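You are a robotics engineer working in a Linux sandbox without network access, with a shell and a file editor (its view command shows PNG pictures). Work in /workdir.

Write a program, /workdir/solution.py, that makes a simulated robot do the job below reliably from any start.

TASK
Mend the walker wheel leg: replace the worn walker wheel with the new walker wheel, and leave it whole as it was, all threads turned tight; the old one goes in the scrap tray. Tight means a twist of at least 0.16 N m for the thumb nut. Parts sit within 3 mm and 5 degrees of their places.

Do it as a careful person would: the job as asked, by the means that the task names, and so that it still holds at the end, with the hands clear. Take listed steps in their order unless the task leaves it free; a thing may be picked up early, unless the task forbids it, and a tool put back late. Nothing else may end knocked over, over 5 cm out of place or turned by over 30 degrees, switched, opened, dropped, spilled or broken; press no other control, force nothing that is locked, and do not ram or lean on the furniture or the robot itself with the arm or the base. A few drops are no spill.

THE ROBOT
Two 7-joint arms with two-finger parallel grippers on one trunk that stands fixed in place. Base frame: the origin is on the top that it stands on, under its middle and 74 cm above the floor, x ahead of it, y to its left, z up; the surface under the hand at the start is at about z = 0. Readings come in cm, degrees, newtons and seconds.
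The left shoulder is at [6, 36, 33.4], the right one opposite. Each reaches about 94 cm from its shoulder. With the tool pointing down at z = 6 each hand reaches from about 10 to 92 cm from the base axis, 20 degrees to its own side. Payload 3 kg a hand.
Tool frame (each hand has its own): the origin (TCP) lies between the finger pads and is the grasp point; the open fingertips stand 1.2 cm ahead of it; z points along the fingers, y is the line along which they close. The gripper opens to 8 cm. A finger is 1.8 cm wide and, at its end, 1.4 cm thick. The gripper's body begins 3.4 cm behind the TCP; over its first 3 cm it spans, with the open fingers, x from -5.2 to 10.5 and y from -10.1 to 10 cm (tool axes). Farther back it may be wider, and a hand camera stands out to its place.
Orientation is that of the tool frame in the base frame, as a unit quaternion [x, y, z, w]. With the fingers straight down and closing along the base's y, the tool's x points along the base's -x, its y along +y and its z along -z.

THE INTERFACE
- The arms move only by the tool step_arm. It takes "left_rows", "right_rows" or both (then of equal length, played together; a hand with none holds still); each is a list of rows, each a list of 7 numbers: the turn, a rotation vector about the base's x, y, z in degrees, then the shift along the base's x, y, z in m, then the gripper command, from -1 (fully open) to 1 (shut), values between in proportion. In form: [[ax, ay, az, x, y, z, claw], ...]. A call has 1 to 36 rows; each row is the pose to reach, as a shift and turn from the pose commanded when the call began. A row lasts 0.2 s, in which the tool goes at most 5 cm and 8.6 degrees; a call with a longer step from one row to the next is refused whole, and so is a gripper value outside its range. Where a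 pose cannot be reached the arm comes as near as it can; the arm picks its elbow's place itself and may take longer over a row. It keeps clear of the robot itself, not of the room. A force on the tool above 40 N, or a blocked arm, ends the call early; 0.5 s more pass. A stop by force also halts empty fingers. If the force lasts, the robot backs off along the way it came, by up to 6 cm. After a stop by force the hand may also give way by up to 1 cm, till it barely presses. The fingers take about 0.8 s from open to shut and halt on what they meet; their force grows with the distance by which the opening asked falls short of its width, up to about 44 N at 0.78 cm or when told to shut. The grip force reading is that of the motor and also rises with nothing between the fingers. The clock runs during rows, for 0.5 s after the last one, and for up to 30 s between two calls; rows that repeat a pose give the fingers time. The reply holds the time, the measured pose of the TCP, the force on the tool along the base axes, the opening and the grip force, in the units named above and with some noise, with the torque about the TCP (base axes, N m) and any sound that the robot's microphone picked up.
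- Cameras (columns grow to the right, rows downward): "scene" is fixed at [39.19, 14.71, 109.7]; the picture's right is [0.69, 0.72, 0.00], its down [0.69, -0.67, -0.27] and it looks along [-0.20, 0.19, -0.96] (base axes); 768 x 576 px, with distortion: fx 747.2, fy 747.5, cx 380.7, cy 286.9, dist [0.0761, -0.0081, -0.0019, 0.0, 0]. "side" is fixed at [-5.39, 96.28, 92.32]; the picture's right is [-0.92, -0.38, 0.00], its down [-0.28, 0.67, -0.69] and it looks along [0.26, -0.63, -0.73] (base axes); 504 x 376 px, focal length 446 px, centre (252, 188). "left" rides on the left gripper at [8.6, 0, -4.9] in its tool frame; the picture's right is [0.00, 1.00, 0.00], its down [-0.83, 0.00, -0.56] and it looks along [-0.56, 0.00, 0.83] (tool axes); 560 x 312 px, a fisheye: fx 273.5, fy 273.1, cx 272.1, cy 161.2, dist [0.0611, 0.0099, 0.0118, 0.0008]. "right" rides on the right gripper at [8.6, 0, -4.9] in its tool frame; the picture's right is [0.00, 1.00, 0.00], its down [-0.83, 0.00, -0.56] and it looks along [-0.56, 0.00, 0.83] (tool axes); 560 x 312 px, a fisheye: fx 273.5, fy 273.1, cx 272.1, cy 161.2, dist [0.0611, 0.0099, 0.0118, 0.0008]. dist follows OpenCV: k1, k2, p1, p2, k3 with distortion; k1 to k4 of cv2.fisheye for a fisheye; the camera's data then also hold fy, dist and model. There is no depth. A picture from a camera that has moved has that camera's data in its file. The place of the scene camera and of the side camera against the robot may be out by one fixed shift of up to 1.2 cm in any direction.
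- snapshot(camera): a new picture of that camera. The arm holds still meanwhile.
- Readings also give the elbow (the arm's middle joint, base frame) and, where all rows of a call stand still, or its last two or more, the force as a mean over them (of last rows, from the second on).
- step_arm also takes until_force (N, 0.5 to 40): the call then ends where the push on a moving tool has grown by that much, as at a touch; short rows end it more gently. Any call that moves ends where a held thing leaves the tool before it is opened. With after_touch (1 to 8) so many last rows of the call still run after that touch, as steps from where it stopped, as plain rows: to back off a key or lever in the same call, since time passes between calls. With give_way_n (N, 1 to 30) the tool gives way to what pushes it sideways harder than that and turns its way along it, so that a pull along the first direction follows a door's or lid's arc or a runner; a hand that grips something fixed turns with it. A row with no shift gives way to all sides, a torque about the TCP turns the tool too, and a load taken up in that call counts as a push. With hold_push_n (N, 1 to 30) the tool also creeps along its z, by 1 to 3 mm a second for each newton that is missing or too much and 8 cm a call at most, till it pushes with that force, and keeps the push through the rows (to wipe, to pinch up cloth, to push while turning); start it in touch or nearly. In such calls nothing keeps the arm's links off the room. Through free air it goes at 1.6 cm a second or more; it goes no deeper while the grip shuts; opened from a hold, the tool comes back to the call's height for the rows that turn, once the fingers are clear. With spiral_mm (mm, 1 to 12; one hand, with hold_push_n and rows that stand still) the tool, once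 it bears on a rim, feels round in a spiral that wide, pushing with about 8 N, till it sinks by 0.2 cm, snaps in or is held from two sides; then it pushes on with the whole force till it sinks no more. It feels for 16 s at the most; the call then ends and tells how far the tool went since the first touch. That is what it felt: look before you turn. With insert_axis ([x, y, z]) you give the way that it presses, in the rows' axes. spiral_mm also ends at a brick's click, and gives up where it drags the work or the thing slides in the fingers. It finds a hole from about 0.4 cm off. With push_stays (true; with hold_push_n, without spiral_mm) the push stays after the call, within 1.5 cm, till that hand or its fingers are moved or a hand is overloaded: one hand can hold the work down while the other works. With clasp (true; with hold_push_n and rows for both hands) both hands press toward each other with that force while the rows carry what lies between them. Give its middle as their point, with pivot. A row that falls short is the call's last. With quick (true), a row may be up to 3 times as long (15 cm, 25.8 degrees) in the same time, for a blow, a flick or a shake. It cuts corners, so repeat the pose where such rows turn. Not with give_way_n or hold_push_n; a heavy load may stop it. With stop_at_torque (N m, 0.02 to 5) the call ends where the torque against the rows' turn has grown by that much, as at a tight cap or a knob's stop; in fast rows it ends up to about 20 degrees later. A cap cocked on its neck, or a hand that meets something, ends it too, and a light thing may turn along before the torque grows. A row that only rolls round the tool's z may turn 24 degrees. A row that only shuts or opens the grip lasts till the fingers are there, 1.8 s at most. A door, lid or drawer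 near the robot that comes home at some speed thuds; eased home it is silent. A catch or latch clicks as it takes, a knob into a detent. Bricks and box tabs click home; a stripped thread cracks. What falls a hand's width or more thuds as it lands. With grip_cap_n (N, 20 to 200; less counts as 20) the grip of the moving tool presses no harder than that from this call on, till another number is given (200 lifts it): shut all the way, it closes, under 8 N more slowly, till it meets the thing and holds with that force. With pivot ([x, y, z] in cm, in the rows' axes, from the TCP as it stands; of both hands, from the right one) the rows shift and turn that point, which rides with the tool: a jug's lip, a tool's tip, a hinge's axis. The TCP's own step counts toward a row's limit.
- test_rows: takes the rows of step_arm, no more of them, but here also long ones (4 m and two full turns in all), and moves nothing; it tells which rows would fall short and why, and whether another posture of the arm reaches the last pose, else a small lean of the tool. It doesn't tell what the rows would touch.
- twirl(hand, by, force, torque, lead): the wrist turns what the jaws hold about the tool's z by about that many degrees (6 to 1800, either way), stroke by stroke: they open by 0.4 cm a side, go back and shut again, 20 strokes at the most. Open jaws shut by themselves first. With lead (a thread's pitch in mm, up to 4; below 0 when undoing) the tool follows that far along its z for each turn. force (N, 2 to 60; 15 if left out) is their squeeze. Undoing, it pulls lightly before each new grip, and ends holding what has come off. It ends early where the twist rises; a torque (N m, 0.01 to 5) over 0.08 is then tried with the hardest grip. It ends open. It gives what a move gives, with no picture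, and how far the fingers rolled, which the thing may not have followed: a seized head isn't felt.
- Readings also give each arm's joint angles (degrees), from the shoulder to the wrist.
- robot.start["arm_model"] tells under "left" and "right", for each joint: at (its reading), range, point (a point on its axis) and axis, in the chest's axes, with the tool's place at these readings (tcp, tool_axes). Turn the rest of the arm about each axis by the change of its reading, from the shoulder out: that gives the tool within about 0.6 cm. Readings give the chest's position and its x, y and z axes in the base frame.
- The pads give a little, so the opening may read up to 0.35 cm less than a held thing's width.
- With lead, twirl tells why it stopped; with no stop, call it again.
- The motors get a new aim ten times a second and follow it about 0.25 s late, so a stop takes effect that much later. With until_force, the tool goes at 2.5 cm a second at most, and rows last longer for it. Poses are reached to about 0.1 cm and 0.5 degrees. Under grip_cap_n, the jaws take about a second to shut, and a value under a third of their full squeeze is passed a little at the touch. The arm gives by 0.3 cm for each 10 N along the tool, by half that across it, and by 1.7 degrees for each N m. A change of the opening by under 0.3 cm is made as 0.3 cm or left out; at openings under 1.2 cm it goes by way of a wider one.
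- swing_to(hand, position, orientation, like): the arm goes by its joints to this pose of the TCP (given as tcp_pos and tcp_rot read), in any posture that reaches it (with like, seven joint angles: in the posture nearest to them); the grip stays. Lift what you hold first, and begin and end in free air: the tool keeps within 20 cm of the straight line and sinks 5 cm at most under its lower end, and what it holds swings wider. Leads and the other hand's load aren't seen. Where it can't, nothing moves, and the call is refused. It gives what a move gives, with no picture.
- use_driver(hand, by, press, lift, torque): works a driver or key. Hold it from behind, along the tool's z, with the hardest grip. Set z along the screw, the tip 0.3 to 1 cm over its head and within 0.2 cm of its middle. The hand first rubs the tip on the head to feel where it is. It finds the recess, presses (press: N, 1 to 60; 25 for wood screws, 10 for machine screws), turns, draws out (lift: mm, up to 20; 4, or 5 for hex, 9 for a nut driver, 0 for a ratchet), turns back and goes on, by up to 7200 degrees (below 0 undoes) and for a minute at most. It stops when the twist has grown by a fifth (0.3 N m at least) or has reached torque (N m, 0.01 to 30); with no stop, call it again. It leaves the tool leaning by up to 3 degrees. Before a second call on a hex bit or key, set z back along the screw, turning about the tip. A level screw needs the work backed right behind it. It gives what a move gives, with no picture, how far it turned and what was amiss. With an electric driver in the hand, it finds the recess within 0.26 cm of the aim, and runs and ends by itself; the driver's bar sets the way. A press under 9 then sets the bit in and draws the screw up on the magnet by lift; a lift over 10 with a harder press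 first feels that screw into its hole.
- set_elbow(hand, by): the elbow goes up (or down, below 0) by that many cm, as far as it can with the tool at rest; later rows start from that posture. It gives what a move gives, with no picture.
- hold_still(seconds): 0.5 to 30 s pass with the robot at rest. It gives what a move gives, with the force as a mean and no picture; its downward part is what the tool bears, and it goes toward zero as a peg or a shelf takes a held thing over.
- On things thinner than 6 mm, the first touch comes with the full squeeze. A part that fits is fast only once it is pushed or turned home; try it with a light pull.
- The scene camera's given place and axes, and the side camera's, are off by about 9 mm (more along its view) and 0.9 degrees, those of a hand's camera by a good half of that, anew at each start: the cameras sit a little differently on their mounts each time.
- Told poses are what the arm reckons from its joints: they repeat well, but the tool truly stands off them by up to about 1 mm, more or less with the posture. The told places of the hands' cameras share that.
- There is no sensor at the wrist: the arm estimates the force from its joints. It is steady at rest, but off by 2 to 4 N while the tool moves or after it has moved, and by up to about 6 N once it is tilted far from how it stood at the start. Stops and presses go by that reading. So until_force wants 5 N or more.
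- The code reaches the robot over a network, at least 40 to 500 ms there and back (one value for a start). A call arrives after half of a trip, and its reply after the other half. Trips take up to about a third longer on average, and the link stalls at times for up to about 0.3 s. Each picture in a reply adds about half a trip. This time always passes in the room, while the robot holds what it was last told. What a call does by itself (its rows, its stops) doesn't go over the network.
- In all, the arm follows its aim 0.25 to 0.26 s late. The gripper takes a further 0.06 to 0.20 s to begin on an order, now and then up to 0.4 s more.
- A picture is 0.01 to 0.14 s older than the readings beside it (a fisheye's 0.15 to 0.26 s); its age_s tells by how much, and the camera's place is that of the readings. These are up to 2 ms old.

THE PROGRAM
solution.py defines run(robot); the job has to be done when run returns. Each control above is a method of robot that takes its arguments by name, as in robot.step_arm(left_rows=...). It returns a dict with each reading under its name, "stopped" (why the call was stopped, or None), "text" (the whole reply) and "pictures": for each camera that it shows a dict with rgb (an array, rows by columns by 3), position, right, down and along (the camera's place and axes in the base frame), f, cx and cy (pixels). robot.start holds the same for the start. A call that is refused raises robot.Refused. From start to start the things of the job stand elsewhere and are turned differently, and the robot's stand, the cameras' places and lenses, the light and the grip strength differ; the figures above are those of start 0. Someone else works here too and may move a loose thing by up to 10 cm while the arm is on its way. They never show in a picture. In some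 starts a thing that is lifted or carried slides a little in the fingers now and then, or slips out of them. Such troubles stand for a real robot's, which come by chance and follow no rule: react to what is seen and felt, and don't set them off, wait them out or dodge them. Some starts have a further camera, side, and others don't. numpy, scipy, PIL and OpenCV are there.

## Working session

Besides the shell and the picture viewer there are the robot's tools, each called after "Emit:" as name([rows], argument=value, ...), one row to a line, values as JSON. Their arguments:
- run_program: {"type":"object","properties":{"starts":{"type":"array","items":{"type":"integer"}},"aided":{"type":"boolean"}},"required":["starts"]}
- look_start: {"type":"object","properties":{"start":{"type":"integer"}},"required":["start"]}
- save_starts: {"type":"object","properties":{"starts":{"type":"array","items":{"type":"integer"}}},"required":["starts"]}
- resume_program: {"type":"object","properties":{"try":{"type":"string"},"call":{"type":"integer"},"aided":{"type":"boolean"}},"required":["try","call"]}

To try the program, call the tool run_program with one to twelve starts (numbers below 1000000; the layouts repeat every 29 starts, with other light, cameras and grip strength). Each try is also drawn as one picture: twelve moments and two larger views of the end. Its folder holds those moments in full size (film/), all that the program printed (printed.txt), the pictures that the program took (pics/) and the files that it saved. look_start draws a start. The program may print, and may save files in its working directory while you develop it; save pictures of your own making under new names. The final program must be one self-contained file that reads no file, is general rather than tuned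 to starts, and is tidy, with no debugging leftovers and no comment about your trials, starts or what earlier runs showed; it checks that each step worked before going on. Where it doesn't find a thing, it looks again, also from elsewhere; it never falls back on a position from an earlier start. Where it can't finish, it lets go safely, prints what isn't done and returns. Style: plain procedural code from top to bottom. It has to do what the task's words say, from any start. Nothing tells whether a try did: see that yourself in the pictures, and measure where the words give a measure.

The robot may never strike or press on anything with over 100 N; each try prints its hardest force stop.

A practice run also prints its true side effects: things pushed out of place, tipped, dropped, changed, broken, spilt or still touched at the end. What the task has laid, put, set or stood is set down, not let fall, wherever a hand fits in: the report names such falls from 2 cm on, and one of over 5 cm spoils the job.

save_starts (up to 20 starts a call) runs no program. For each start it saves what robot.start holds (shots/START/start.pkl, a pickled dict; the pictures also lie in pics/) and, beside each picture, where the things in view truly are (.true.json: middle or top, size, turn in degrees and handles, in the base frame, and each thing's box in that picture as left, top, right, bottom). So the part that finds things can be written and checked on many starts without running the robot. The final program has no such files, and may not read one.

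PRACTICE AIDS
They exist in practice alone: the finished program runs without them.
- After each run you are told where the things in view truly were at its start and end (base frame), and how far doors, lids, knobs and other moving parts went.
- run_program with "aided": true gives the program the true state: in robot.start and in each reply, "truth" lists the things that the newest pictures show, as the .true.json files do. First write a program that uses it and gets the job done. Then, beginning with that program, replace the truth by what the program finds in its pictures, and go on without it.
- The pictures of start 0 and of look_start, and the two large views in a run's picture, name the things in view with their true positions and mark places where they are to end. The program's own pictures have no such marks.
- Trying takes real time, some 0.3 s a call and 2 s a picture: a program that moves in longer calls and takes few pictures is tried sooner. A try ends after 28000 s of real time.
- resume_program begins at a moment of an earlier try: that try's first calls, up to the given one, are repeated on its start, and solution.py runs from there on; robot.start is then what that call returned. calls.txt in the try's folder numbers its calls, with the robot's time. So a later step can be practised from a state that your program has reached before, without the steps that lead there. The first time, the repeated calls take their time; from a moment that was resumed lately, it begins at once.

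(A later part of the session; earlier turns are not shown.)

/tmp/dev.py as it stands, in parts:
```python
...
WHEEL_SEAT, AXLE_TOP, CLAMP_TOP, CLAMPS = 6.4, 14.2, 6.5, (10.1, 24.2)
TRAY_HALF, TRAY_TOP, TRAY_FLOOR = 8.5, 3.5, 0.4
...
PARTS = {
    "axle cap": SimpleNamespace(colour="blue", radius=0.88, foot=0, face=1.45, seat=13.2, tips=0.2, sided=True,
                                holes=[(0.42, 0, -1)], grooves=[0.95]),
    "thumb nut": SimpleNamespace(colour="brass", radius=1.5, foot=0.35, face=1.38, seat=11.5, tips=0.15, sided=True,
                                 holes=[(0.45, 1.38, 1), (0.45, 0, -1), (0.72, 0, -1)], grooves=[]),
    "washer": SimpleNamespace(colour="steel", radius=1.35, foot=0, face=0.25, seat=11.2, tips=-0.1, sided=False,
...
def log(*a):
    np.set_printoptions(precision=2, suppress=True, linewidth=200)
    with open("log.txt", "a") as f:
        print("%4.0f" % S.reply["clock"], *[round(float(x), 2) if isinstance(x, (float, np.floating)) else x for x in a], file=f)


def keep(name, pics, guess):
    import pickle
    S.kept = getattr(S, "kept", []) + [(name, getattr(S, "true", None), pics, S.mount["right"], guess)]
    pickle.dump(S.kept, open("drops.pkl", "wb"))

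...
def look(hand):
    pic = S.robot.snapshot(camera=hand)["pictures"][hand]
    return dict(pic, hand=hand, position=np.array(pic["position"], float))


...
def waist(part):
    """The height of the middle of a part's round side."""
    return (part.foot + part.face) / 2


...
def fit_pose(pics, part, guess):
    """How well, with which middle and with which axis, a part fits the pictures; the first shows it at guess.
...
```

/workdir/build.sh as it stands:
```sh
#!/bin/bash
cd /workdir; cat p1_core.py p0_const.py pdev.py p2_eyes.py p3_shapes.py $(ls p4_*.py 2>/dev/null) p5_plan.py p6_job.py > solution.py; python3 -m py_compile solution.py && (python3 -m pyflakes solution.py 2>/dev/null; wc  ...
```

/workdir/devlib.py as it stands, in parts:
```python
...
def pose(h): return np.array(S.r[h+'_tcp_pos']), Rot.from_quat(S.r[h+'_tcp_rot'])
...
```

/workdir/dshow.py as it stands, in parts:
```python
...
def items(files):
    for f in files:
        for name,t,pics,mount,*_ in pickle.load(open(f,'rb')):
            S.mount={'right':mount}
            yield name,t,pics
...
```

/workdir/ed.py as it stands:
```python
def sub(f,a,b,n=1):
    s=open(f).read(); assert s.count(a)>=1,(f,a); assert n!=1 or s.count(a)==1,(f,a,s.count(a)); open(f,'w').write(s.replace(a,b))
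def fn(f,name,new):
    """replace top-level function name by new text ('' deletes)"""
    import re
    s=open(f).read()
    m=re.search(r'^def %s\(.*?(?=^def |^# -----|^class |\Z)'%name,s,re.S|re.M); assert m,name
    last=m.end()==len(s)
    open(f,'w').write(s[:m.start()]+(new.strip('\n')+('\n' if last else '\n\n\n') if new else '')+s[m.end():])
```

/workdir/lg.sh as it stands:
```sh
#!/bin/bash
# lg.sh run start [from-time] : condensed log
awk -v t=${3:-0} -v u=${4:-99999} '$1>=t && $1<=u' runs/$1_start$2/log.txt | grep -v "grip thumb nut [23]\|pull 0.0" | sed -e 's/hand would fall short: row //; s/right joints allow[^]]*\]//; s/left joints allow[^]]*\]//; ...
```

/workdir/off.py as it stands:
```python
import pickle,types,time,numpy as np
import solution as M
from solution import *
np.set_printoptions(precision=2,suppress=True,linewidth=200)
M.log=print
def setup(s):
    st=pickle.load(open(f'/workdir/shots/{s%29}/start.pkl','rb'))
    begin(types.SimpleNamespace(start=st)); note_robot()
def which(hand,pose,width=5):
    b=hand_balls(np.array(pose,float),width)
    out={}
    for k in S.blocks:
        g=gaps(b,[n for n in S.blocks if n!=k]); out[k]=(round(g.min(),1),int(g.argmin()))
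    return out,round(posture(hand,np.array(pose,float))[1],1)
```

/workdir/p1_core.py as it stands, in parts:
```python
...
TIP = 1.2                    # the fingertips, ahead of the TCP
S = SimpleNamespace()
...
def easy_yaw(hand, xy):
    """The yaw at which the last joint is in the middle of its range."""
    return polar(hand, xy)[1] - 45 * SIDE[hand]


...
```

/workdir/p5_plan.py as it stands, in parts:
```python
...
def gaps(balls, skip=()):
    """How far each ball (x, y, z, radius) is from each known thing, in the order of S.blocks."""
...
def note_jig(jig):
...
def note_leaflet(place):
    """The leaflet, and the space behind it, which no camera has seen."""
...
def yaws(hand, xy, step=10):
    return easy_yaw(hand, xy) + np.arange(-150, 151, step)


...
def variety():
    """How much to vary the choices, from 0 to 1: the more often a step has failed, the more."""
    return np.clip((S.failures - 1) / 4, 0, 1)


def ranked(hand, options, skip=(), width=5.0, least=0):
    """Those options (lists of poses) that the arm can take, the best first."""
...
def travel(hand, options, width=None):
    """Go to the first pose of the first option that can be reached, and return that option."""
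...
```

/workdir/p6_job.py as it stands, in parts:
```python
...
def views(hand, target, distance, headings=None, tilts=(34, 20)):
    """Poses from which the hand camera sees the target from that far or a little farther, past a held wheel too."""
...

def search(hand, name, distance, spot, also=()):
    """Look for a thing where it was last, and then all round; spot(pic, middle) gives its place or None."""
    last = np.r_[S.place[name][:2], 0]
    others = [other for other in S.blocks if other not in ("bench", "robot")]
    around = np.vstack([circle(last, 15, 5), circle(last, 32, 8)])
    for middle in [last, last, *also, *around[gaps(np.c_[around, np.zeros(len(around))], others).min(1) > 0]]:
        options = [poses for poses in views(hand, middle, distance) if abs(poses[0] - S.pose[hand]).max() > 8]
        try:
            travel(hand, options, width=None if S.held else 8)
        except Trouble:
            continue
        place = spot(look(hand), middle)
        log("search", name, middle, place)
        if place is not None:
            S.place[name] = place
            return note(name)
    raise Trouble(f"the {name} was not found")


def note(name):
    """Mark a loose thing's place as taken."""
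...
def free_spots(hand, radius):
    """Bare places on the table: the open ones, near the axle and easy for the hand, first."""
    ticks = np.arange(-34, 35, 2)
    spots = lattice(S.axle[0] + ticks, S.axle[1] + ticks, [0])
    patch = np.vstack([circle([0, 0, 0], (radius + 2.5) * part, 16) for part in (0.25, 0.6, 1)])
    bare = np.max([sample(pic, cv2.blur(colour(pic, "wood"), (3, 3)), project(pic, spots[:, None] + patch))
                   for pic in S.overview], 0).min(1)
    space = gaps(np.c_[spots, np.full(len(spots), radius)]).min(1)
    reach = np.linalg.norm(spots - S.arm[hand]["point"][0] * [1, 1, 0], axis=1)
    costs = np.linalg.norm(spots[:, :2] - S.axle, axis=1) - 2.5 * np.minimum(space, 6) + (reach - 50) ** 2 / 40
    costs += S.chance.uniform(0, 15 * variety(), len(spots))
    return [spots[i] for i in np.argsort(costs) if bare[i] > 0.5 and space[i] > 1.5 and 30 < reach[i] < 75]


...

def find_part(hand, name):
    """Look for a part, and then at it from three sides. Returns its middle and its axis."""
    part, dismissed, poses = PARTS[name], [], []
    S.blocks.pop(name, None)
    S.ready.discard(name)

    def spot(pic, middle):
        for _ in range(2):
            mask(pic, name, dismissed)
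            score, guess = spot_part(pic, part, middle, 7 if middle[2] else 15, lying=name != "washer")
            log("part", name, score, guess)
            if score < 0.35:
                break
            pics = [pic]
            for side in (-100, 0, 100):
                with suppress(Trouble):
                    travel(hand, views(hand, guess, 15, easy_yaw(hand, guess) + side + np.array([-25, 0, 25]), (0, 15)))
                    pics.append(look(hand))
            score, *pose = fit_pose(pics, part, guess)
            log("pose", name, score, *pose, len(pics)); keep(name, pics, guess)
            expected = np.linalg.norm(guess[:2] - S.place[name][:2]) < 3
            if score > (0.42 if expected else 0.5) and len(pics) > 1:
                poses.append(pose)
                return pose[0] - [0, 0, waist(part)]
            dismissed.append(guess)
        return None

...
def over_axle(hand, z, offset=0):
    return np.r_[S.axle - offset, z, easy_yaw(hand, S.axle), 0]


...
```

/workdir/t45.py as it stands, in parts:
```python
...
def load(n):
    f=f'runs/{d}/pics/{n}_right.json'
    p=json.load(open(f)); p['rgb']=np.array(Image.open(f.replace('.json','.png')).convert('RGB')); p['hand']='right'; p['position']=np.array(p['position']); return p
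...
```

View /workdir/m.png

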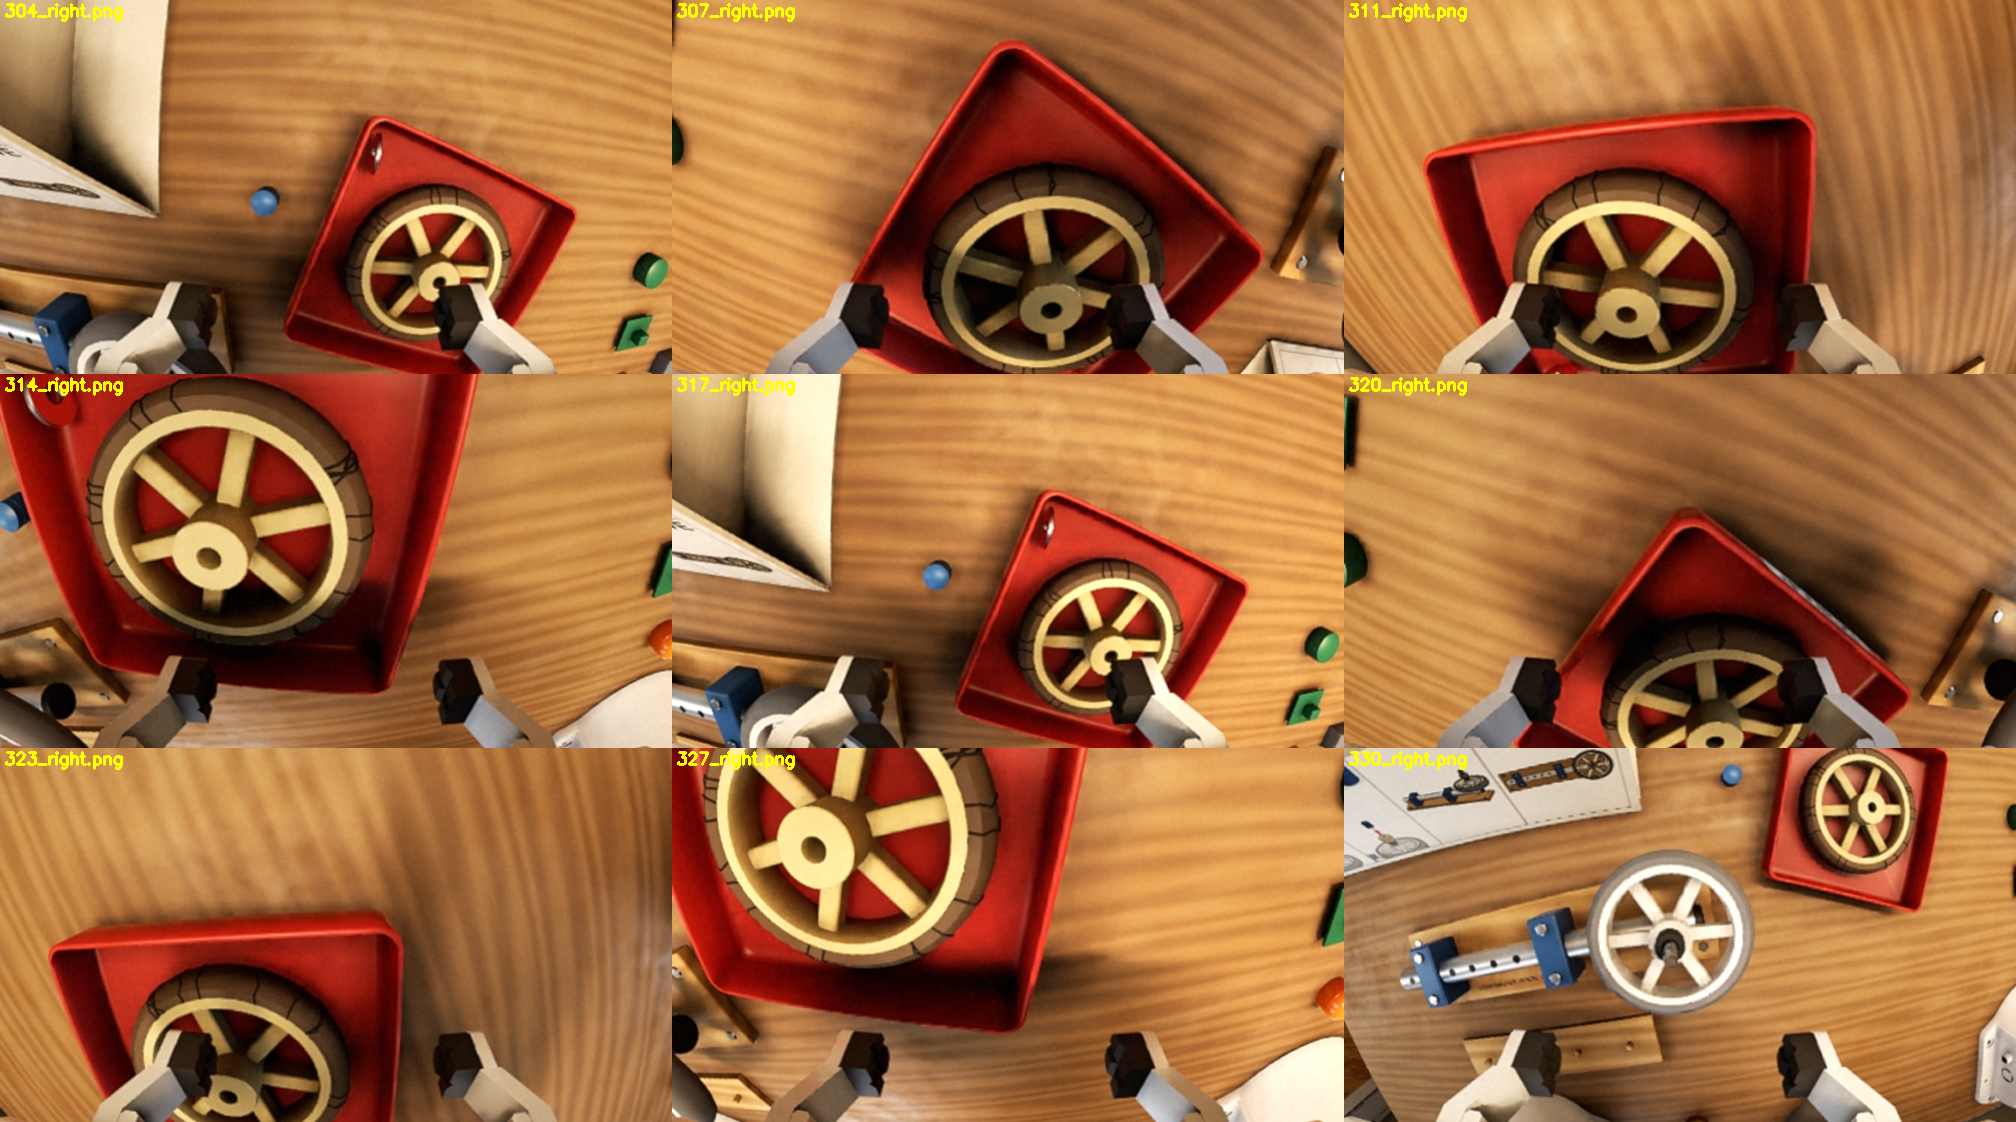

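```bash
cd /workdir && python3 - <<'EOF'
from ed import *
f='p6_job.py'
sub(f,'''    """Bare places on the table: the open ones, near the axle and easy for the hand, first."""''','''    """Bare places on the table: first the open ones, near the axle, easy for the hand and not beyond the tray."""''')
sub(f,'''    costs += S.chance.uniform(0, 15 * variety(), len(spots))
''','''    way_there = np.linspace(S.axle, spots[:, :2], 12)
    costs += 40 * (np.linalg.norm(way_there - S.place["tray"][:2], axis=-1).min(0) < TRAY_HALF + 3)
    costs += S.chance.uniform(0, 15 * variety(), len(spots))
''')
EOF
./build.sh; cat > t46.py <<'EOF'
"""where are the four parts parked, with and without the tray rule"""
import pickle,re,sys
from off import *
from multiprocessing import Pool
D=pickle.load(open('surveys.pkl','rb')); seen={}
vec=lambda t:np.array(t.split(),float)
for d,pics,axle,fit,jig in D[::-1]:
    s=int(d.split('start')[1])
    if s%29 in seen: continue
    L=open(f'runs/{d}/log.txt').read()
    try:
        leaf=vec(re.search(r'survey \S+ \[.*?\] \S+ \[.*?\] \S+ \[(.*?)\]',L)[1]); m=vec(re.search(r'mount right \[(.*?)\]',L)[1])
        tray=vec(re.findall(r'search tray \[.*?\] \[(.*?)\]',L)[-1]); home=vec(re.findall(r'fit new wheel \[(.*?)\]',L)[0])[:3]*[1,1,0]
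        ax=vec(re.search(r'mounted \[(.*?)\]',L)[1])[:2]
    except Exception as e: continue
    seen[s%29]=(s,pics,jig,leaf,m,tray,home,ax)
def one(k):
    s,pics,jig,leaf,m,tray,home,ax=seen[k]; text=''
    for rule in (0,1):
        setup(s); S.mount['right']=m[:6]; S.overview=pics; S.axle=ax; note_jig(np.r_[ax,jig[2]]); note_leaflet(leaf)
        S.place.update({'tray':tray,NEW:home,WORN:np.r_[ax,WHEEL_SEAT]})
        for n in ('tray',NEW,WORN): note(n)
        if not rule: S.place['tray']=np.array([500,500,0.])
        line_=''
        for name,part in PARTS.items():
            hand='right'; S.pose[hand]=over_axle(hand,16.6); S.held=name
            width,spots=2*part.radius+1.6,free_spots(hand,part.radius)
            for least,spot in [(7,p) for p in spots[:60]]+list(product((5.5,0),spots[::2])):
                if ranked(hand,[[[*spot[:2],z,yaw,0] for z in (7.5,TIP)] for yaw in yaws(hand,spot,15)],(),width,least): break
            S.place[name]=spot; note(name)
            over=np.linalg.norm(np.linspace(ax,spot[:2],12)-tray[:2],axis=-1).min()<11.5
            line_+=' (%3.0f,%3.0f)%s%s'%(*spot[:2],{7:' ',5.5:'~',0:'!'}[least],'T' if over else ' ')
        if not rule and 'T' not in line_: return '%2d %s'%(k,line_)
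        text+=line_+' |'
    return '%2d %s'%(k,text)
with Pool() as p: print('\n'.join(p.map(one,sorted(seen),1)))
EOF
time python3 t46.py
```

```text
1673 solution.py
 0  ( 43, 21)   ( 43, 13)   ( 51, 17)   ( 41, 27)~ 
 1  ( 40,-10)   ( 46,-16)   ( 12, 12)   ( 54,-18)  
 2  ( 14, 16)   (  8, 10)   ( 58, -6)   ( 30,  0)~ 
 3  ( 19, 11)   ( 19,  1)   ( 13,  7)   ( 51, -3) T | ( 19, 11)   ( 19,  1)   ( 13,  7)   ( 53, -1)   |
 4  ( 22, 10)   ( 14, 12)   ( 16, 16)   (  6, 14)  
 5  ( 20,  0)   ( 12, 10)   ( 16, 14)   ( 22,  4)~ 
 6  ( 14,  6)   ( 12, 14)   ( 36,-26)~  ( 14, -4)~ 
 7  ( 54, -8)   ( 14,  4)   ( 12, 14)   ( 50, -2)~ 
 8  ( 22,  5)   ( 14,  9)   ( 52, -7)   ( 18,  7)  
 9  (  9,  9)   ( 51,-15)~  (  1, 13)   ( 57,-21)  
10  ( 14,  6)   ( 12, 14)   ( 16, 16)   ( 22,  4)~ 
11  ( 20, -0)   ( 12, 10)   ( 40,-10)~  ( 16, 14)  
12  ( 20,  0)   ( 12, 10)   ( 40,-10)~  ( 40,-18)~ 
13  ( 14, 10)   ( 36,-10)~  ( 14, 16)   ( 44, -8)~ 
14  ( 22,  5)   ( 14,  9)   ( 20, -3)~  ( 46, -3)~ 
15  ( 20, -0)   ( 12, 10)   ( 36,-10)~  ( 26, -6)~ 
16  ( 56,-13)   ( 12,  7)   ( 44,-11)~  ( 22, -3)~ 
17  ( 54,-22)   ( 12,  6)   ( 54,-30) T ( 14, 14)   | ( 54,-22)   ( 12,  6)   ( 14, 14)   ( 58,-28)   |
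18  ( 22, 10)   ( 28,  2)   ( 14, 14)   ( 20,  2)  
19  ( 14,  4)   ( 12, 12)   ( 18, -8)~  ( 16,  8)~ 
20  ( 20,  2)   ( 12, 10)   ( 44, -6)~  ( 36,-10)~ 
21  (  7, 13)   ( 51, -5)   ( -1, 15)   ( 43, -1)~ 
22  (  3, 14)   ( 53,-12) T ( 47,  6)~  ( 25, -4)~  | (  3, 14)   ( 45,  6)~  (  9, 16)~  ( 25, -4)~  |
23  ( 48,-21) T ( 56,-17)   ( 12,  7)   ( 14, 15)   | ( 52,-19)   ( 12,  7)   ( 14, 15)   ( 60,-19)   |
24  ( 20, -0)   ( 12, 10)   ( 44, -8)~  ( 24, -6)~ 
25  ( 22, 10)   ( 26,  2)   ( 14, 14)   ( 16,  6)  
26  ( 20, -0)   ( 12, 10)   ( 16, 16)   ( 16,  4)~ 
27  ( 14,  6)   ( 12, 14)   ( 34,-10)~  ( 40,-10)~ 
28  ( 14,  8)   ( 58, -8)   ( 14, 16)   ( 56,-16) T | ( 14,  8)   ( 58, -8)   ( 14, 16)   ( 58,-16)   |
real	1m26.453s
user	2m44.608s
sys	0m1.685s
```

```bash
cd /workdir && python3 - <<'EOF'
from ed import *
f='p6_job.py'
sub(f,'''def search(hand, name, distance, spot, also=()):''','''def clear_of(places, names):
    """Whether each of the places lies outside of the named things."""
    others = [other for other in S.blocks if other not in names]
    return gaps(np.c_[places, np.zeros(len(places))], others).min(1) > 0


def search(hand, name, distance, spot, also=()):''')
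sub(f,'''    others = [other for other in S.blocks if other not in ("bench", "robot")]
''','')
sub(f,'''*around[gaps(np.c_[around, np.zeros(len(around))], others).min(1) > 0]]''','''*around[clear_of(around, ("bench", "robot"))]]''')
sub(f,'''            pics = [pic]
            for side in (-100, 0, 100):
                with suppress(Trouble):
                    travel(hand, views(hand, guess, 15, easy_yaw(hand, guess) + side + np.array([-25, 0, 25]), (0, 15)))
                    pics.append(look(hand))
            score, *pose = fit_pose(pics, part, guess)
            log("pose", name, score, *pose, len(pics)); keep(name, pics, guess)
            expected = np.linalg.norm(guess[:2] - S.place[name][:2]) < 3
            if score > (0.42 if expected else 0.5) and len(pics) > 1:
                poses.append(pose)
                return pose[0] - [0, 0, waist(part)]
            dismissed.append(guess)
''','''            pose = examine(hand, name, pic, guess) if clear_of([guess], ("bench", "leaflet"))[0] else None
            if pose:
                poses.append(pose)
                return pose[0] - [0, 0, waist(part)]
            dismissed.append(guess)
''')
sub(f,'''def find_part(hand, name):
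    """Look for a part, and then at it from three sides. Returns its middle and its axis."""''','''def examine(hand, name, pic, guess):
    """Look from three sides at what the picture shows at guess. Returns the part's middle and axis, if it is that."""
    pics = [pic]
    for side in (-100, 0, 100):
        with suppress(Trouble):
            travel(hand, views(hand, guess, 15, easy_yaw(hand, guess) + side + np.array([-25, 0, 25]), (0, 15)))
            pics.append(look(hand))
    score, *pose = fit_pose(pics, PARTS[name], guess)
    log("pose", name, score, *pose, len(pics))
    expected = np.linalg.norm(guess[:2] - S.place[name][:2]) < 3
    return pose if score > (0.42 if expected else 0.5) and len(pics) > 1 else None


def find_part(hand, name):
    """Look for a part. Returns its middle and its axis."""''')
EOF
./build.sh; sed -n '/^def clear_of/,/^def note(/p;/^def examine/,/^def turnings/p' p6_job.py
```

```text
1684 solution.py
def clear_of(places, names):
    """Whether each of the places lies outside of the named things."""
    others = [other for other in S.blocks if other not in names]
    return gaps(np.c_[places, np.zeros(len(places))], others).min(1) > 0


def search(hand, name, distance, spot, also=()):
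    """Look for a thing where it was last, and then all round; spot(pic, middle) gives its place or None."""
    last = np.r_[S.place[name][:2], 0]
    around = np.vstack([circle(last, 15, 5), circle(last, 32, 8)])
    for middle in [last, last, *also, *around[clear_of(around, ("bench", "robot"))]]:
        options = [poses for poses in views(hand, middle, distance) if abs(poses[0] - S.pose[hand]).max() > 8]
        try:
            travel(hand, options, width=None if S.held else 8)
        except Trouble:
            continue
        place = spot(look(hand), middle)
        log("search", name, middle, place)
        if place is not None:
            S.place[name] = place
            return note(name)
    raise Trouble(f"the {name} was not found")


def note(name):
def examine(hand, name, pic, guess):
    """Look from three sides at what the picture shows at guess. Returns the part's middle and axis, if it is that."""
    pics = [pic]
    for side in (-100, 0, 100):
        with suppress(Trouble):
            travel(hand, views(hand, guess, 15, easy_yaw(hand, guess) + side + np.array([-25, 0, 25]), (0, 15)))
            pics.append(look(hand))
    score, *pose = fit_pose(pics, PARTS[name], guess)
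    log("pose", name, score, *pose, len(pics))
    expected = np.linalg.norm(guess[:2] - S.place[name][:2]) < 3
    return pose if score > (0.42 if expected else 0.5) and len(pics) > 1 else None


def find_part(hand, name):
    """Look for a part. Returns its middle and its axis."""
    part, dismissed, poses = PARTS[name], [], []
    S.blocks.pop(name, None)
    S.ready.discard(name)

    def spot(pic, middle):
        for _ in range(2):
            mask(pic, name, dismissed)
            score, guess = spot_part(pic, part, middle, 7 if middle[2] else 15, lying=name != "washer")
            log("part", name, score, guess)
            if score < 0.35:
                break
            pose = examine(hand, name, pic, guess) if clear_of([guess], ("bench", "leaflet"))[0] else None
            if pose:
                poses.append(pose)
                return pose[0] - [0, 0, waist(part)]
            dismissed.append(guess)
        return None

    search(hand, name, 22, spot, [np.r_[S.axle, WHEEL_SEAT + RIM_TOP]])
    middle, axis = poses[0]
    return middle, axis if part.sided or axis[2] > 0 else -axis


def turnings(axis, yaw, tilt):
```

```bash
cd /workdir && W=170 ./lg.sh 056 248 740 800 | grep -v "TEST\|narrow"; W=170 ./lg.sh 056 246 205 250 | grep -v "TEST\|narrow"
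```

```text
 751 pose axle cap 0.88 [16.25 15.15 0.76] [0.03 0.04 1. ] 4
 751 search axle cap [15.89 15.01 0. ] [16.25 15.15 0.03]
 758 part axle cap 0.92 [16.26 15.15 0.72]
 758 fit axle cap [16.23 15.16 0. 0. 0. ] 0.82 0.02 [ 16.25 15.15 1.2 183.66 0. ]
 765 ref axle cap 1.39 [0.06 0.02 0.03] 0.86 [0.01 1.39 1.36]
 767 grip axle cap 1.72 [16.23 15.13 1.39]
 775 held [-1.42 0.05 0. ] 0.65
 782 helix [ 0.24 -0.15 -3.8 ] [0.8 1.3 0.4]
 784 STOP stopped in row 5 (right hand): the force on the tool changed by as much as was asked; ["", 'heard: snap'] [35.95 -0.93 14.51] 1.72
 785 down axle cap 13.12
 788 STOP stopped in row 12 (right hand): the force on the tool passed its limit at 40 N ; ["", 'stops so far: 1, the hardest at 40 N'] [35.97 -0.86 14.26] 1.7
 792 cap [35.94 -1.11 13.26 0. 0. ] 0.88
 217 grip washer 2.61 [35.96 8.98 12.26]
 219 STOP stopped in row 7 (right hand): the held thing left the tool; [""] [36.03 8.92 14.73] 0.72
 219 SLIP washer [36.03 8.92 14.73]
 230 grip washer 2.64 [35.97 8.97 12.25]
 249 parked washer [18.03 0.96 1.28] [237.05 0. ] 7 0
```

Emit:
run_program(starts=[258,259,260,261,262,263,264,265,266,267,268,283])

```text
start 258: the program ran to its end; ended at 793 s after 427 calls; force stops 1, the hardest at 40 N; side effects: none; picture: runs/057_start258/film.png
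truly, at the start (base frame, cm): new walker wheel middle [19.5, -14.9, 1.7], turned 172.0 degrees; spacer bush middle [36.0, 4.0, 10.5], turned -90.0 degrees; axle washer middle [36.0, 4.0, 11.3], turned -90.0 degrees; thumb nut middle [36.0, 4.0, 12.2], turned -90.0 degrees; axle cap middle [36.0, 4.0, 14.1], turned -90.0 degrees; worn walker wheel middle [36.0, 4.0, 8.1], turned -90.0 degrees; scrap top [39.0, -14.6, 0.4], turned 7.0 degrees; wheel leaflet middle [61.9, 14.5, 13.3], turned -90.0 degrees; knurled knob middle [41.0, -41.0, 1.0], turned -90.0 degrees
truly, at the end (base frame, cm): new walker wheel middle [36.0, 3.9, 8.1], turned 167.0 degrees; spacer bush middle [36.0, 3.9, 10.5], turned -32.0 degrees; axle washer middle [36.0, 3.9, 11.3], turned -90.0 degrees; thumb nut middle [36.0, 4.0, 12.2], turned -72.0 degrees; axle cap middle [36.0, 4.0, 14.1], turned -92.0 degrees; worn walker wheel middle [39.0, -14.7, 2.1], turned -85.0 degrees; scrap top [39.0, -14.6, 0.4], turned 7.0 degrees; scrap tray middle [39.0, -14.6, 1.8], turned 7.0 degrees; wheel leaflet middle [61.9, 14.5, 13.3], turned -90.0 degrees; peg board middle [23.5, 20.0, 0.9], turned -90.0 degrees
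Done.

start 259: the program ran to its end; ended at 692 s after 388 calls; force stops 1, the hardest at 40 N; side effects: none; picture: runs/057_start259/film.png
truly, at the start (base frame, cm): new walker wheel middle [15.5, -9.0, 1.7], turned -154.0 degrees; spacer bush middle [36.0, 4.0, 10.5], turned -90.0 degrees; axle washer middle [36.0, 4.0, 11.3], turned -90.0 degrees; thumb nut middle [36.0, 4.0, 12.2], turned -90.0 degrees; axle cap middle [36.0, 4.0, 14.1], turned -90.0 degrees; worn walker wheel middle [36.0, 4.0, 8.1], turned -90.0 degrees; scrap top [52.6, -12.1, 0.4], turned -105.0 degrees; wheel leaflet middle [54.9, 26.6, 13.3], turned -91.0 degrees; scrap tray middle [52.6, -12.1, 1.8], turned -105.0 degrees
truly, at the end (base frame, cm): new walker wheel middle [36.0, 4.0, 8.1], turned -159.0 degrees; spacer bush middle [36.0, 4.0, 10.5], turned -95.0 degrees; axle washer middle [36.0, 4.0, 11.3], turned -136.0 degrees; thumb nut middle [36.0, 4.0, 12.2], turned -48.0 degrees; axle cap middle [36.0, 4.0, 14.1], turned 74.0 degrees; worn walker wheel middle [52.6, -12.2, 2.1], turned -65.0 degrees; scrap top [52.6, -12.1, 0.4], turned -105.0 degrees; peg board middle [23.5, 20.0, 0.9], turned -90.0 degrees; wheel leaflet middle [54.9, 26.6, 13.3], turned -91.0 degrees; scrap tray middle [52.6, -12.1, 1.8], turned -105.0 degrees
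Done.

start 260: the program ran to its end; ended at 701 s after 381 calls; force stops 0; side effects: none; picture: runs/057_start260/film.png
truly, at the start (base frame, cm): new walker wheel middle [17.8, -5.8, 1.7], turned 72.0 degrees; spacer bush middle [36.0, 4.0, 10.5], turned -90.0 degrees; axle washer middle [36.0, 4.0, 11.3], turned -90.0 degrees; thumb nut middle [36.0, 4.0, 12.2], turned -90.0 degrees; axle cap middle [36.0, 4.0, 14.1], turned -90.0 degrees; worn walker wheel middle [36.0, 4.0, 8.1], turned -90.0 degrees; scrap top [39.5, -14.7, 0.4], turned -116.0 degrees; wheel leaflet middle [57.5, 26.0, 13.3], turned -101.0 degrees; knurled knob middle [41.0, -41.0, 1.0], turned -90.0 degrees; scrap tray middle [39.5, -14.7, 1.8], turned -116.0 degrees
truly, at the end (base frame, cm): new walker wheel middle [36.0, 4.0, 8.1], turned 80.0 degrees; spacer bush middle [36.0, 4.1, 10.5], turned -91.0 degrees; axle washer middle [36.1, 4.0, 11.3], turned -90.0 degrees; thumb nut middle [36.0, 4.0, 12.2], turned -32.0 degrees; axle cap middle [36.0, 4.0, 14.1], turned -90.0 degrees; worn walker wheel middle [39.4, -14.7, 2.1], turned -90.0 degrees; scrap top [39.5, -14.7, 0.4], turned -116.0 degrees; scrap tray middle [39.5, -14.7, 1.8], turned -116.0 degrees; peg board middle [23.5, 20.0, 0.9], turned -90.0 degrees; wheel leaflet middle [57.5, 26.0, 13.3], turned -101.0 degrees
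Done.

start 261: the program ran to its end; ended at 1203 s after 582 calls; force stops 1, the hardest at 40 N; side effects: none; picture: runs/057_start261/film.png
truly, at the start (base frame, cm): new walker wheel middle [4.1, 16.4, 1.7], turned 166.0 degrees; spacer bush middle [31.0, 39.0, 10.5], turned -90.0 degrees; axle washer middle [31.0, 39.0, 11.3], turned -90.0 degrees; thumb nut middle [31.0, 39.0, 12.2], turned -90.0 degrees; axle cap middle [31.0, 39.0, 14.1], turned -90.0 degrees; worn walker wheel middle [31.0, 39.0, 8.1], turned -90.0 degrees; scrap top [25.8, 19.0, 0.4], turned -177.0 degrees; wheel leaflet middle [53.4, 54.6, 13.3], turned -99.0 degrees; tablet stand middle [73.1, 76.7, 54.5], turned 85.0 degrees; tablet computer middle [74.7, 76.6, 57.1], turned 85.0 degrees; knurled knob middle [36.0, -6.0, 1.0], turned -90.0 degrees
truly, at the end (base frame, cm): new walker wheel middle [30.9, 39.0, 8.1], turned 145.0 degrees; spacer bush middle [31.0, 39.0, 10.5], turned 94.0 degrees; axle washer middle [31.0, 38.9, 11.3], turned -115.0 degrees; thumb nut middle [31.0, 39.0, 12.2], turned 19.0 degrees; axle cap middle [31.0, 39.0, 14.1], turned -90.0 degrees; worn walker wheel middle [25.7, 19.0, 2.1], turned -91.0 degrees; scrap top [25.8, 19.0, 0.4], turned -177.0 degrees; wheel leaflet middle [53.4, 54.6, 13.3], turned -99.0 degrees; scrap tray middle [25.8, 19.0, 1.8], turned -177.0 degrees; peg board middle [18.5, 55.0, 0.9], turned -90.0 degrees
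Done.

start 262: the program ran to its end; ended at 784 s after 386 calls; force stops 0; side effects: none; picture: runs/057_start262/film.png
truly, at the start (base frame, cm): new walker wheel middle [23.4, -24.7, 1.7], turned 158.0 degrees; spacer bush middle [36.0, 4.0, 10.5], turned -90.0 degrees; axle washer middle [36.0, 4.0, 11.3], turned -90.0 degrees; thumb nut middle [36.0, 4.0, 12.2], turned -90.0 degrees; axle cap middle [36.0, 4.0, 14.1], turned -90.0 degrees; worn walker wheel middle [36.0, 4.0, 8.1], turned -90.0 degrees; scrap top [21.2, -3.2, 0.4], turned -83.0 degrees; wheel leaflet middle [58.1, 14.7, 13.3], turned -84.0 degrees; knurled knob middle [41.0, -41.0, 1.0], turned -90.0 degrees
truly, at the end (base frame, cm): new walker wheel middle [36.0, 4.0, 8.1], turned -115.0 degrees; spacer bush middle [36.1, 4.0, 10.5], turned -128.0 degrees; axle washer middle [36.0, 3.9, 11.3], turned -90.0 degrees; thumb nut middle [36.0, 4.0, 12.2], turned -60.0 degrees; axle cap middle [36.0, 4.0, 14.1], turned -59.0 degrees; worn walker wheel middle [21.2, -3.2, 2.1], turned -98.0 degrees; scrap top [21.2, -3.2, 0.4], turned -83.0 degrees; wheel leaflet middle [58.1, 14.7, 13.3], turned -84.0 degrees; scrap tray middle [21.2, -3.2, 1.8], turned -83.0 degrees; peg board middle [23.5, 20.0, 0.9], turned -90.0 degrees
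Done.

start 263: the program ran to its end; ended at 593 s after 333 calls; force stops 0; side effects: none; picture: runs/057_start263/film.png
truly, at the start (base frame, cm): new walker wheel middle [24.0, 8.3, 1.7], turned -161.0 degrees; spacer bush middle [36.0, 14.0, 10.5], turned -90.0 degrees; axle washer middle [36.0, 14.0, 11.3], turned -90.0 degrees; thumb nut middle [36.0, 14.0, 12.2], turned -90.0 degrees; axle cap middle [36.0, 14.0, 14.1], turned -90.0 degrees; worn walker wheel middle [36.0, 14.0, 8.1], turned -90.0 degrees; scrap top [38.3, -12.6, 0.4], turned -109.0 degrees; wheel leaflet middle [56.3, 25.7, 13.3], turned -96.0 degrees; scrap tray middle [38.3, -12.6, 1.8], turned -109.0 degrees; knurled knob middle [41.0, -31.0, 1.0], turned -90.0 degrees; peg board middle [23.5, 30.0, 0.9], turned -90.0 degrees; window lid middle [33.0, -32.5, 1.2], turned -90.0 degrees
truly, at the end (base frame, cm): new walker wheel middle [36.0, 14.1, 8.1], turned -162.0 degrees; spacer bush middle [36.0, 14.1, 10.5], turned -95.0 degrees; axle washer middle [36.0, 14.0, 11.3], turned -110.0 degrees; thumb nut middle [36.0, 14.0, 12.2], turned 150.0 degrees; axle cap middle [36.0, 14.0, 14.1], turned -94.0 degrees; worn walker wheel middle [38.2, -12.8, 2.1], turned -93.0 degrees; scrap top [38.3, -12.6, 0.4], turned -109.0 degrees; wheel leaflet middle [56.3, 25.7, 13.3], turned -96.0 degrees; peg board middle [23.5, 30.0, 0.9], turned -90.0 degrees; scrap tray middle [38.3, -12.6, 1.8], turned -109.0 degrees
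Done.

start 264: the program ran to its end; ended at 704 s after 339 calls; force stops 0; side effects: none; picture: runs/057_start264/film.png
truly, at the start (base frame, cm): new walker wheel middle [3.6, 17.5, 1.7], turned 146.0 degrees; spacer bush middle [31.0, 19.0, 10.5], turned -90.0 degrees; axle washer middle [31.0, 19.0, 11.3], turned -90.0 degrees; thumb nut middle [31.0, 19.0, 12.2], turned -90.0 degrees; axle cap middle [31.0, 19.0, 14.1], turned -90.0 degrees; worn walker wheel middle [31.0, 19.0, 8.1], turned -90.0 degrees; scrap top [35.1, -1.8, 0.4], turned -107.0 degrees; scrap tray middle [35.1, -1.8, 1.8], turned -107.0 degrees; wheel leaflet middle [53.5, 33.1, 13.3], turned -93.0 degrees
truly, at the end (base frame, cm): new walker wheel middle [30.9, 19.0, 8.1], turned 88.0 degrees; spacer bush middle [31.0, 19.0, 10.5], turned -106.0 degrees; axle washer middle [31.0, 19.1, 11.3], turned -91.0 degrees; thumb nut middle [31.0, 19.0, 12.2], turned 128.0 degrees; axle cap middle [31.0, 19.0, 14.1], turned -76.0 degrees; worn walker wheel middle [35.0, -1.9, 2.1], turned -86.0 degrees; scrap top [35.1, -1.8, 0.4], turned -107.0 degrees; wheel leaflet middle [53.5, 33.1, 13.3], turned -93.0 degrees; peg board middle [18.5, 35.0, 0.9], turned -90.0 degrees; scrap tray middle [35.1, -1.8, 1.8], turned -107.0 degrees
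Done.

start 265: the program ran to its end; ended at 621 s after 336 calls; force stops 0; side effects: none; picture: runs/057_start265/film.png
truly, at the start (base frame, cm): new walker wheel middle [16.3, -5.3, 1.7], turned -31.0 degrees; spacer bush middle [36.0, 14.0, 10.5], turned -90.0 degrees; axle washer middle [36.0, 14.0, 11.3], turned -90.0 degrees; thumb nut middle [36.0, 14.0, 12.2], turned -90.0 degrees; axle cap middle [36.0, 14.0, 14.1], turned -90.0 degrees; worn walker wheel middle [36.0, 14.0, 8.1], turned -90.0 degrees; scrap top [37.8, -2.9, 0.4], turned 102.0 degrees; scrap tray middle [37.8, -2.9, 1.8], turned 102.0 degrees; wheel leaflet middle [59.6, 24.7, 13.3], turned -90.0 degrees
truly, at the end (base frame, cm): new walker wheel middle [36.1, 14.0, 8.1], turned -34.0 degrees; spacer bush middle [36.1, 14.0, 10.5], turned 132.0 degrees; axle washer middle [36.1, 14.0, 11.3], turned 80.0 degrees; thumb nut middle [36.0, 14.0, 12.2], turned -118.0 degrees; axle cap middle [36.0, 14.0, 14.1], turned -59.0 degrees; worn walker wheel middle [38.0, -2.9, 2.1], turned -103.0 degrees; scrap top [37.8, -2.9, 0.4], turned 102.0 degrees; wheel leaflet middle [59.6, 24.7, 13.3], turned -90.0 degrees; scrap tray middle [37.8, -2.9, 1.8], turned 102.0 degrees; peg board middle [23.5, 30.0, 0.9], turned -90.0 degrees
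Done.

start 266: the program ran to its end; ended at 690 s after 355 calls; force stops 0; side effects: none; picture: runs/057_start266/film.png
truly, at the start (base frame, cm): new walker wheel middle [20.4, -20.2, 1.7], turned -116.0 degrees; spacer bush middle [36.0, 4.0, 10.5], turned -90.0 degrees; axle washer middle [36.0, 4.0, 11.3], turned -90.0 degrees; thumb nut middle [36.0, 4.0, 12.2], turned -90.0 degrees; axle cap middle [36.0, 4.0, 14.1], turned -90.0 degrees; worn walker wheel middle [36.0, 4.0, 8.1], turned -90.0 degrees; scrap top [45.2, -15.3, 0.4], turned -65.0 degrees; wheel leaflet middle [57.8, 21.7, 13.3], turned -80.0 degrees; scrap tray middle [45.2, -15.3, 1.8], turned -65.0 degrees; knurled knob middle [41.0, -41.0, 1.0], turned -90.0 degrees
truly, at the end (base frame, cm): new walker wheel middle [36.0, 3.9, 8.1], turned -39.0 degrees; spacer bush middle [36.0, 4.0, 10.5], turned -92.0 degrees; axle washer middle [36.0, 3.9, 11.3], turned -90.0 degrees; thumb nut middle [36.0, 4.0, 12.2], turned -95.0 degrees; axle cap middle [36.0, 4.0, 14.1], turned -73.0 degrees; worn walker wheel middle [45.1, -15.3, 2.1], turned -85.0 degrees; scrap top [45.2, -15.3, 0.4], turned -65.0 degrees; wheel leaflet middle [57.8, 21.7, 13.3], turned -80.0 degrees; peg board middle [23.5, 20.0, 0.9], turned -90.0 degrees; scrap tray middle [45.2, -15.3, 1.8], turned -65.0 degrees
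Done.

start 267: the program ran to its end; ended at 738 s after 352 calls; force stops 0; side effects: none; picture: runs/057_start267/film.png
truly, at the start (base frame, cm): new walker wheel middle [8.2, -18.1, 1.7], turned -55.0 degrees; spacer bush middle [36.0, -6.0, 10.5], turned -90.0 degrees; axle washer middle [36.0, -6.0, 11.3], turned -90.0 degrees; thumb nut middle [36.0, -6.0, 12.2], turned -90.0 degrees; axle cap middle [36.0, -6.0, 14.1], turned -90.0 degrees; worn walker wheel middle [36.0, -6.0, 8.1], turned -90.0 degrees; scrap top [52.4, -27.3, 0.4], turned -94.0 degrees; wheel leaflet middle [55.4, 4.5, 13.3], turned -89.0 degrees; knurled knob middle [41.0, -51.0, 1.0], turned -90.0 degrees; window lid middle [33.0, -52.5, 1.2], turned -90.0 degrees
truly, at the end (base frame, cm): new walker wheel middle [36.1, -6.0, 8.1], turned -47.0 degrees; spacer bush middle [36.0, -6.0, 10.5], turned 53.0 degrees; axle washer middle [36.1, -5.9, 11.3], turned -67.0 degrees; thumb nut middle [36.0, -6.0, 12.2], turned 143.0 degrees; axle cap middle [36.0, -6.0, 14.1], turned 28.0 degrees; worn walker wheel middle [52.7, -27.3, 2.1], turned 116.0 degrees; scrap top [52.4, -27.3, 0.4], turned -94.0 degrees; wheel leaflet middle [55.4, 4.5, 13.3], turned -89.0 degrees; peg board middle [23.5, 10.0, 0.9], turned -90.0 degrees; scrap tray middle [52.4, -27.3, 1.8], turned -94.0 degrees
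Done.

start 268: the program ran to its end; ended at 659 s after 335 calls; force stops 0; side effects: none; picture: runs/057_start268/film.png
truly, at the start (base frame, cm): new walker wheel middle [15.7, -10.7, 1.7], turned -174.0 degrees; spacer bush middle [36.0, 4.0, 10.5], turned -90.0 degrees; axle washer middle [36.0, 4.0, 11.3], turned -90.0 degrees; thumb nut middle [36.0, 4.0, 12.2], turned -90.0 degrees; axle cap middle [36.0, 4.0, 14.1], turned -90.0 degrees; worn walker wheel middle [36.0, 4.0, 8.1], turned -90.0 degrees; scrap top [40.8, -18.0, 0.4], turned -75.0 degrees; wheel leaflet middle [61.3, 26.4, 13.3], turned -91.0 degrees; scrap tray middle [40.8, -18.0, 1.8], turned -75.0 degrees; knurled knob middle [41.0, -41.0, 1.0], turned -90.0 degrees; window lid middle [33.0, -42.5, 1.2], turned -90.0 degrees; peg board middle [23.5, 20.0, 0.9], turned -90.0 degrees
truly, at the end (base frame, cm): new walker wheel middle [36.0, 4.0, 8.1], turned -167.0 degrees; spacer bush middle [36.0, 4.0, 10.5], turned -90.0 degrees; axle washer middle [36.0, 3.9, 11.3], turned 166.0 degrees; thumb nut middle [36.0, 4.0, 12.2], turned -154.0 degrees; axle cap middle [36.0, 4.0, 14.1], turned -91.0 degrees; worn walker wheel middle [40.7, -18.1, 2.1], turned -85.0 degrees; scrap top [40.8, -18.0, 0.4], turned -75.0 degrees; peg board middle [23.5, 20.0, 0.9], turned -90.0 degrees; scrap tray middle [40.8, -18.0, 1.8], turned -75.0 degrees; wheel leaflet middle [61.3, 26.4, 13.3], turned -91.0 degrees
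Done.

start 283: the program ran to its end; ended at 640 s after 332 calls; force stops 0; side effects: none; picture: runs/057_start283/film.png
truly, at the start (base frame, cm): new walker wheel middle [16.8, 7.4, 1.7], turned 91.0 degrees; spacer bush middle [31.0, 14.0, 10.5], turned -90.0 degrees; axle washer middle [31.0, 14.0, 11.3], turned -90.0 degrees; thumb nut middle [31.0, 14.0, 12.2], turned -90.0 degrees; axle cap middle [31.0, 14.0, 14.1], turned -90.0 degrees; worn walker wheel middle [31.0, 14.0, 8.1], turned -90.0 degrees; scrap top [38.3, -5.9, 0.4], turned -111.0 degrees; wheel leaflet middle [53.0, 34.7, 13.3], turned -95.0 degrees; scrap tray middle [38.3, -5.9, 1.8], turned -111.0 degrees
truly, at the end (base frame, cm): new walker wheel middle [31.0, 13.9, 8.1], turned 82.0 degrees; spacer bush middle [31.0, 14.1, 10.5], turned 146.0 degrees; axle washer middle [31.1, 14.0, 11.3], turned -94.0 degrees; thumb nut middle [31.0, 14.0, 12.2], turned -1.0 degrees; axle cap middle [31.0, 14.0, 14.1], turned -3.0 degrees; worn walker wheel middle [38.3, -6.0, 2.1], turned -91.0 degrees; scrap top [38.3, -5.9, 0.4], turned -111.0 degrees; peg board middle [18.5, 30.0, 0.9], turned -90.0 degrees; scrap tray middle [38.3, -5.9, 1.8], turned -111.0 degrees; wheel leaflet middle [53.0, 34.7, 13.3], turned -95.0 degrees
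Done.
```

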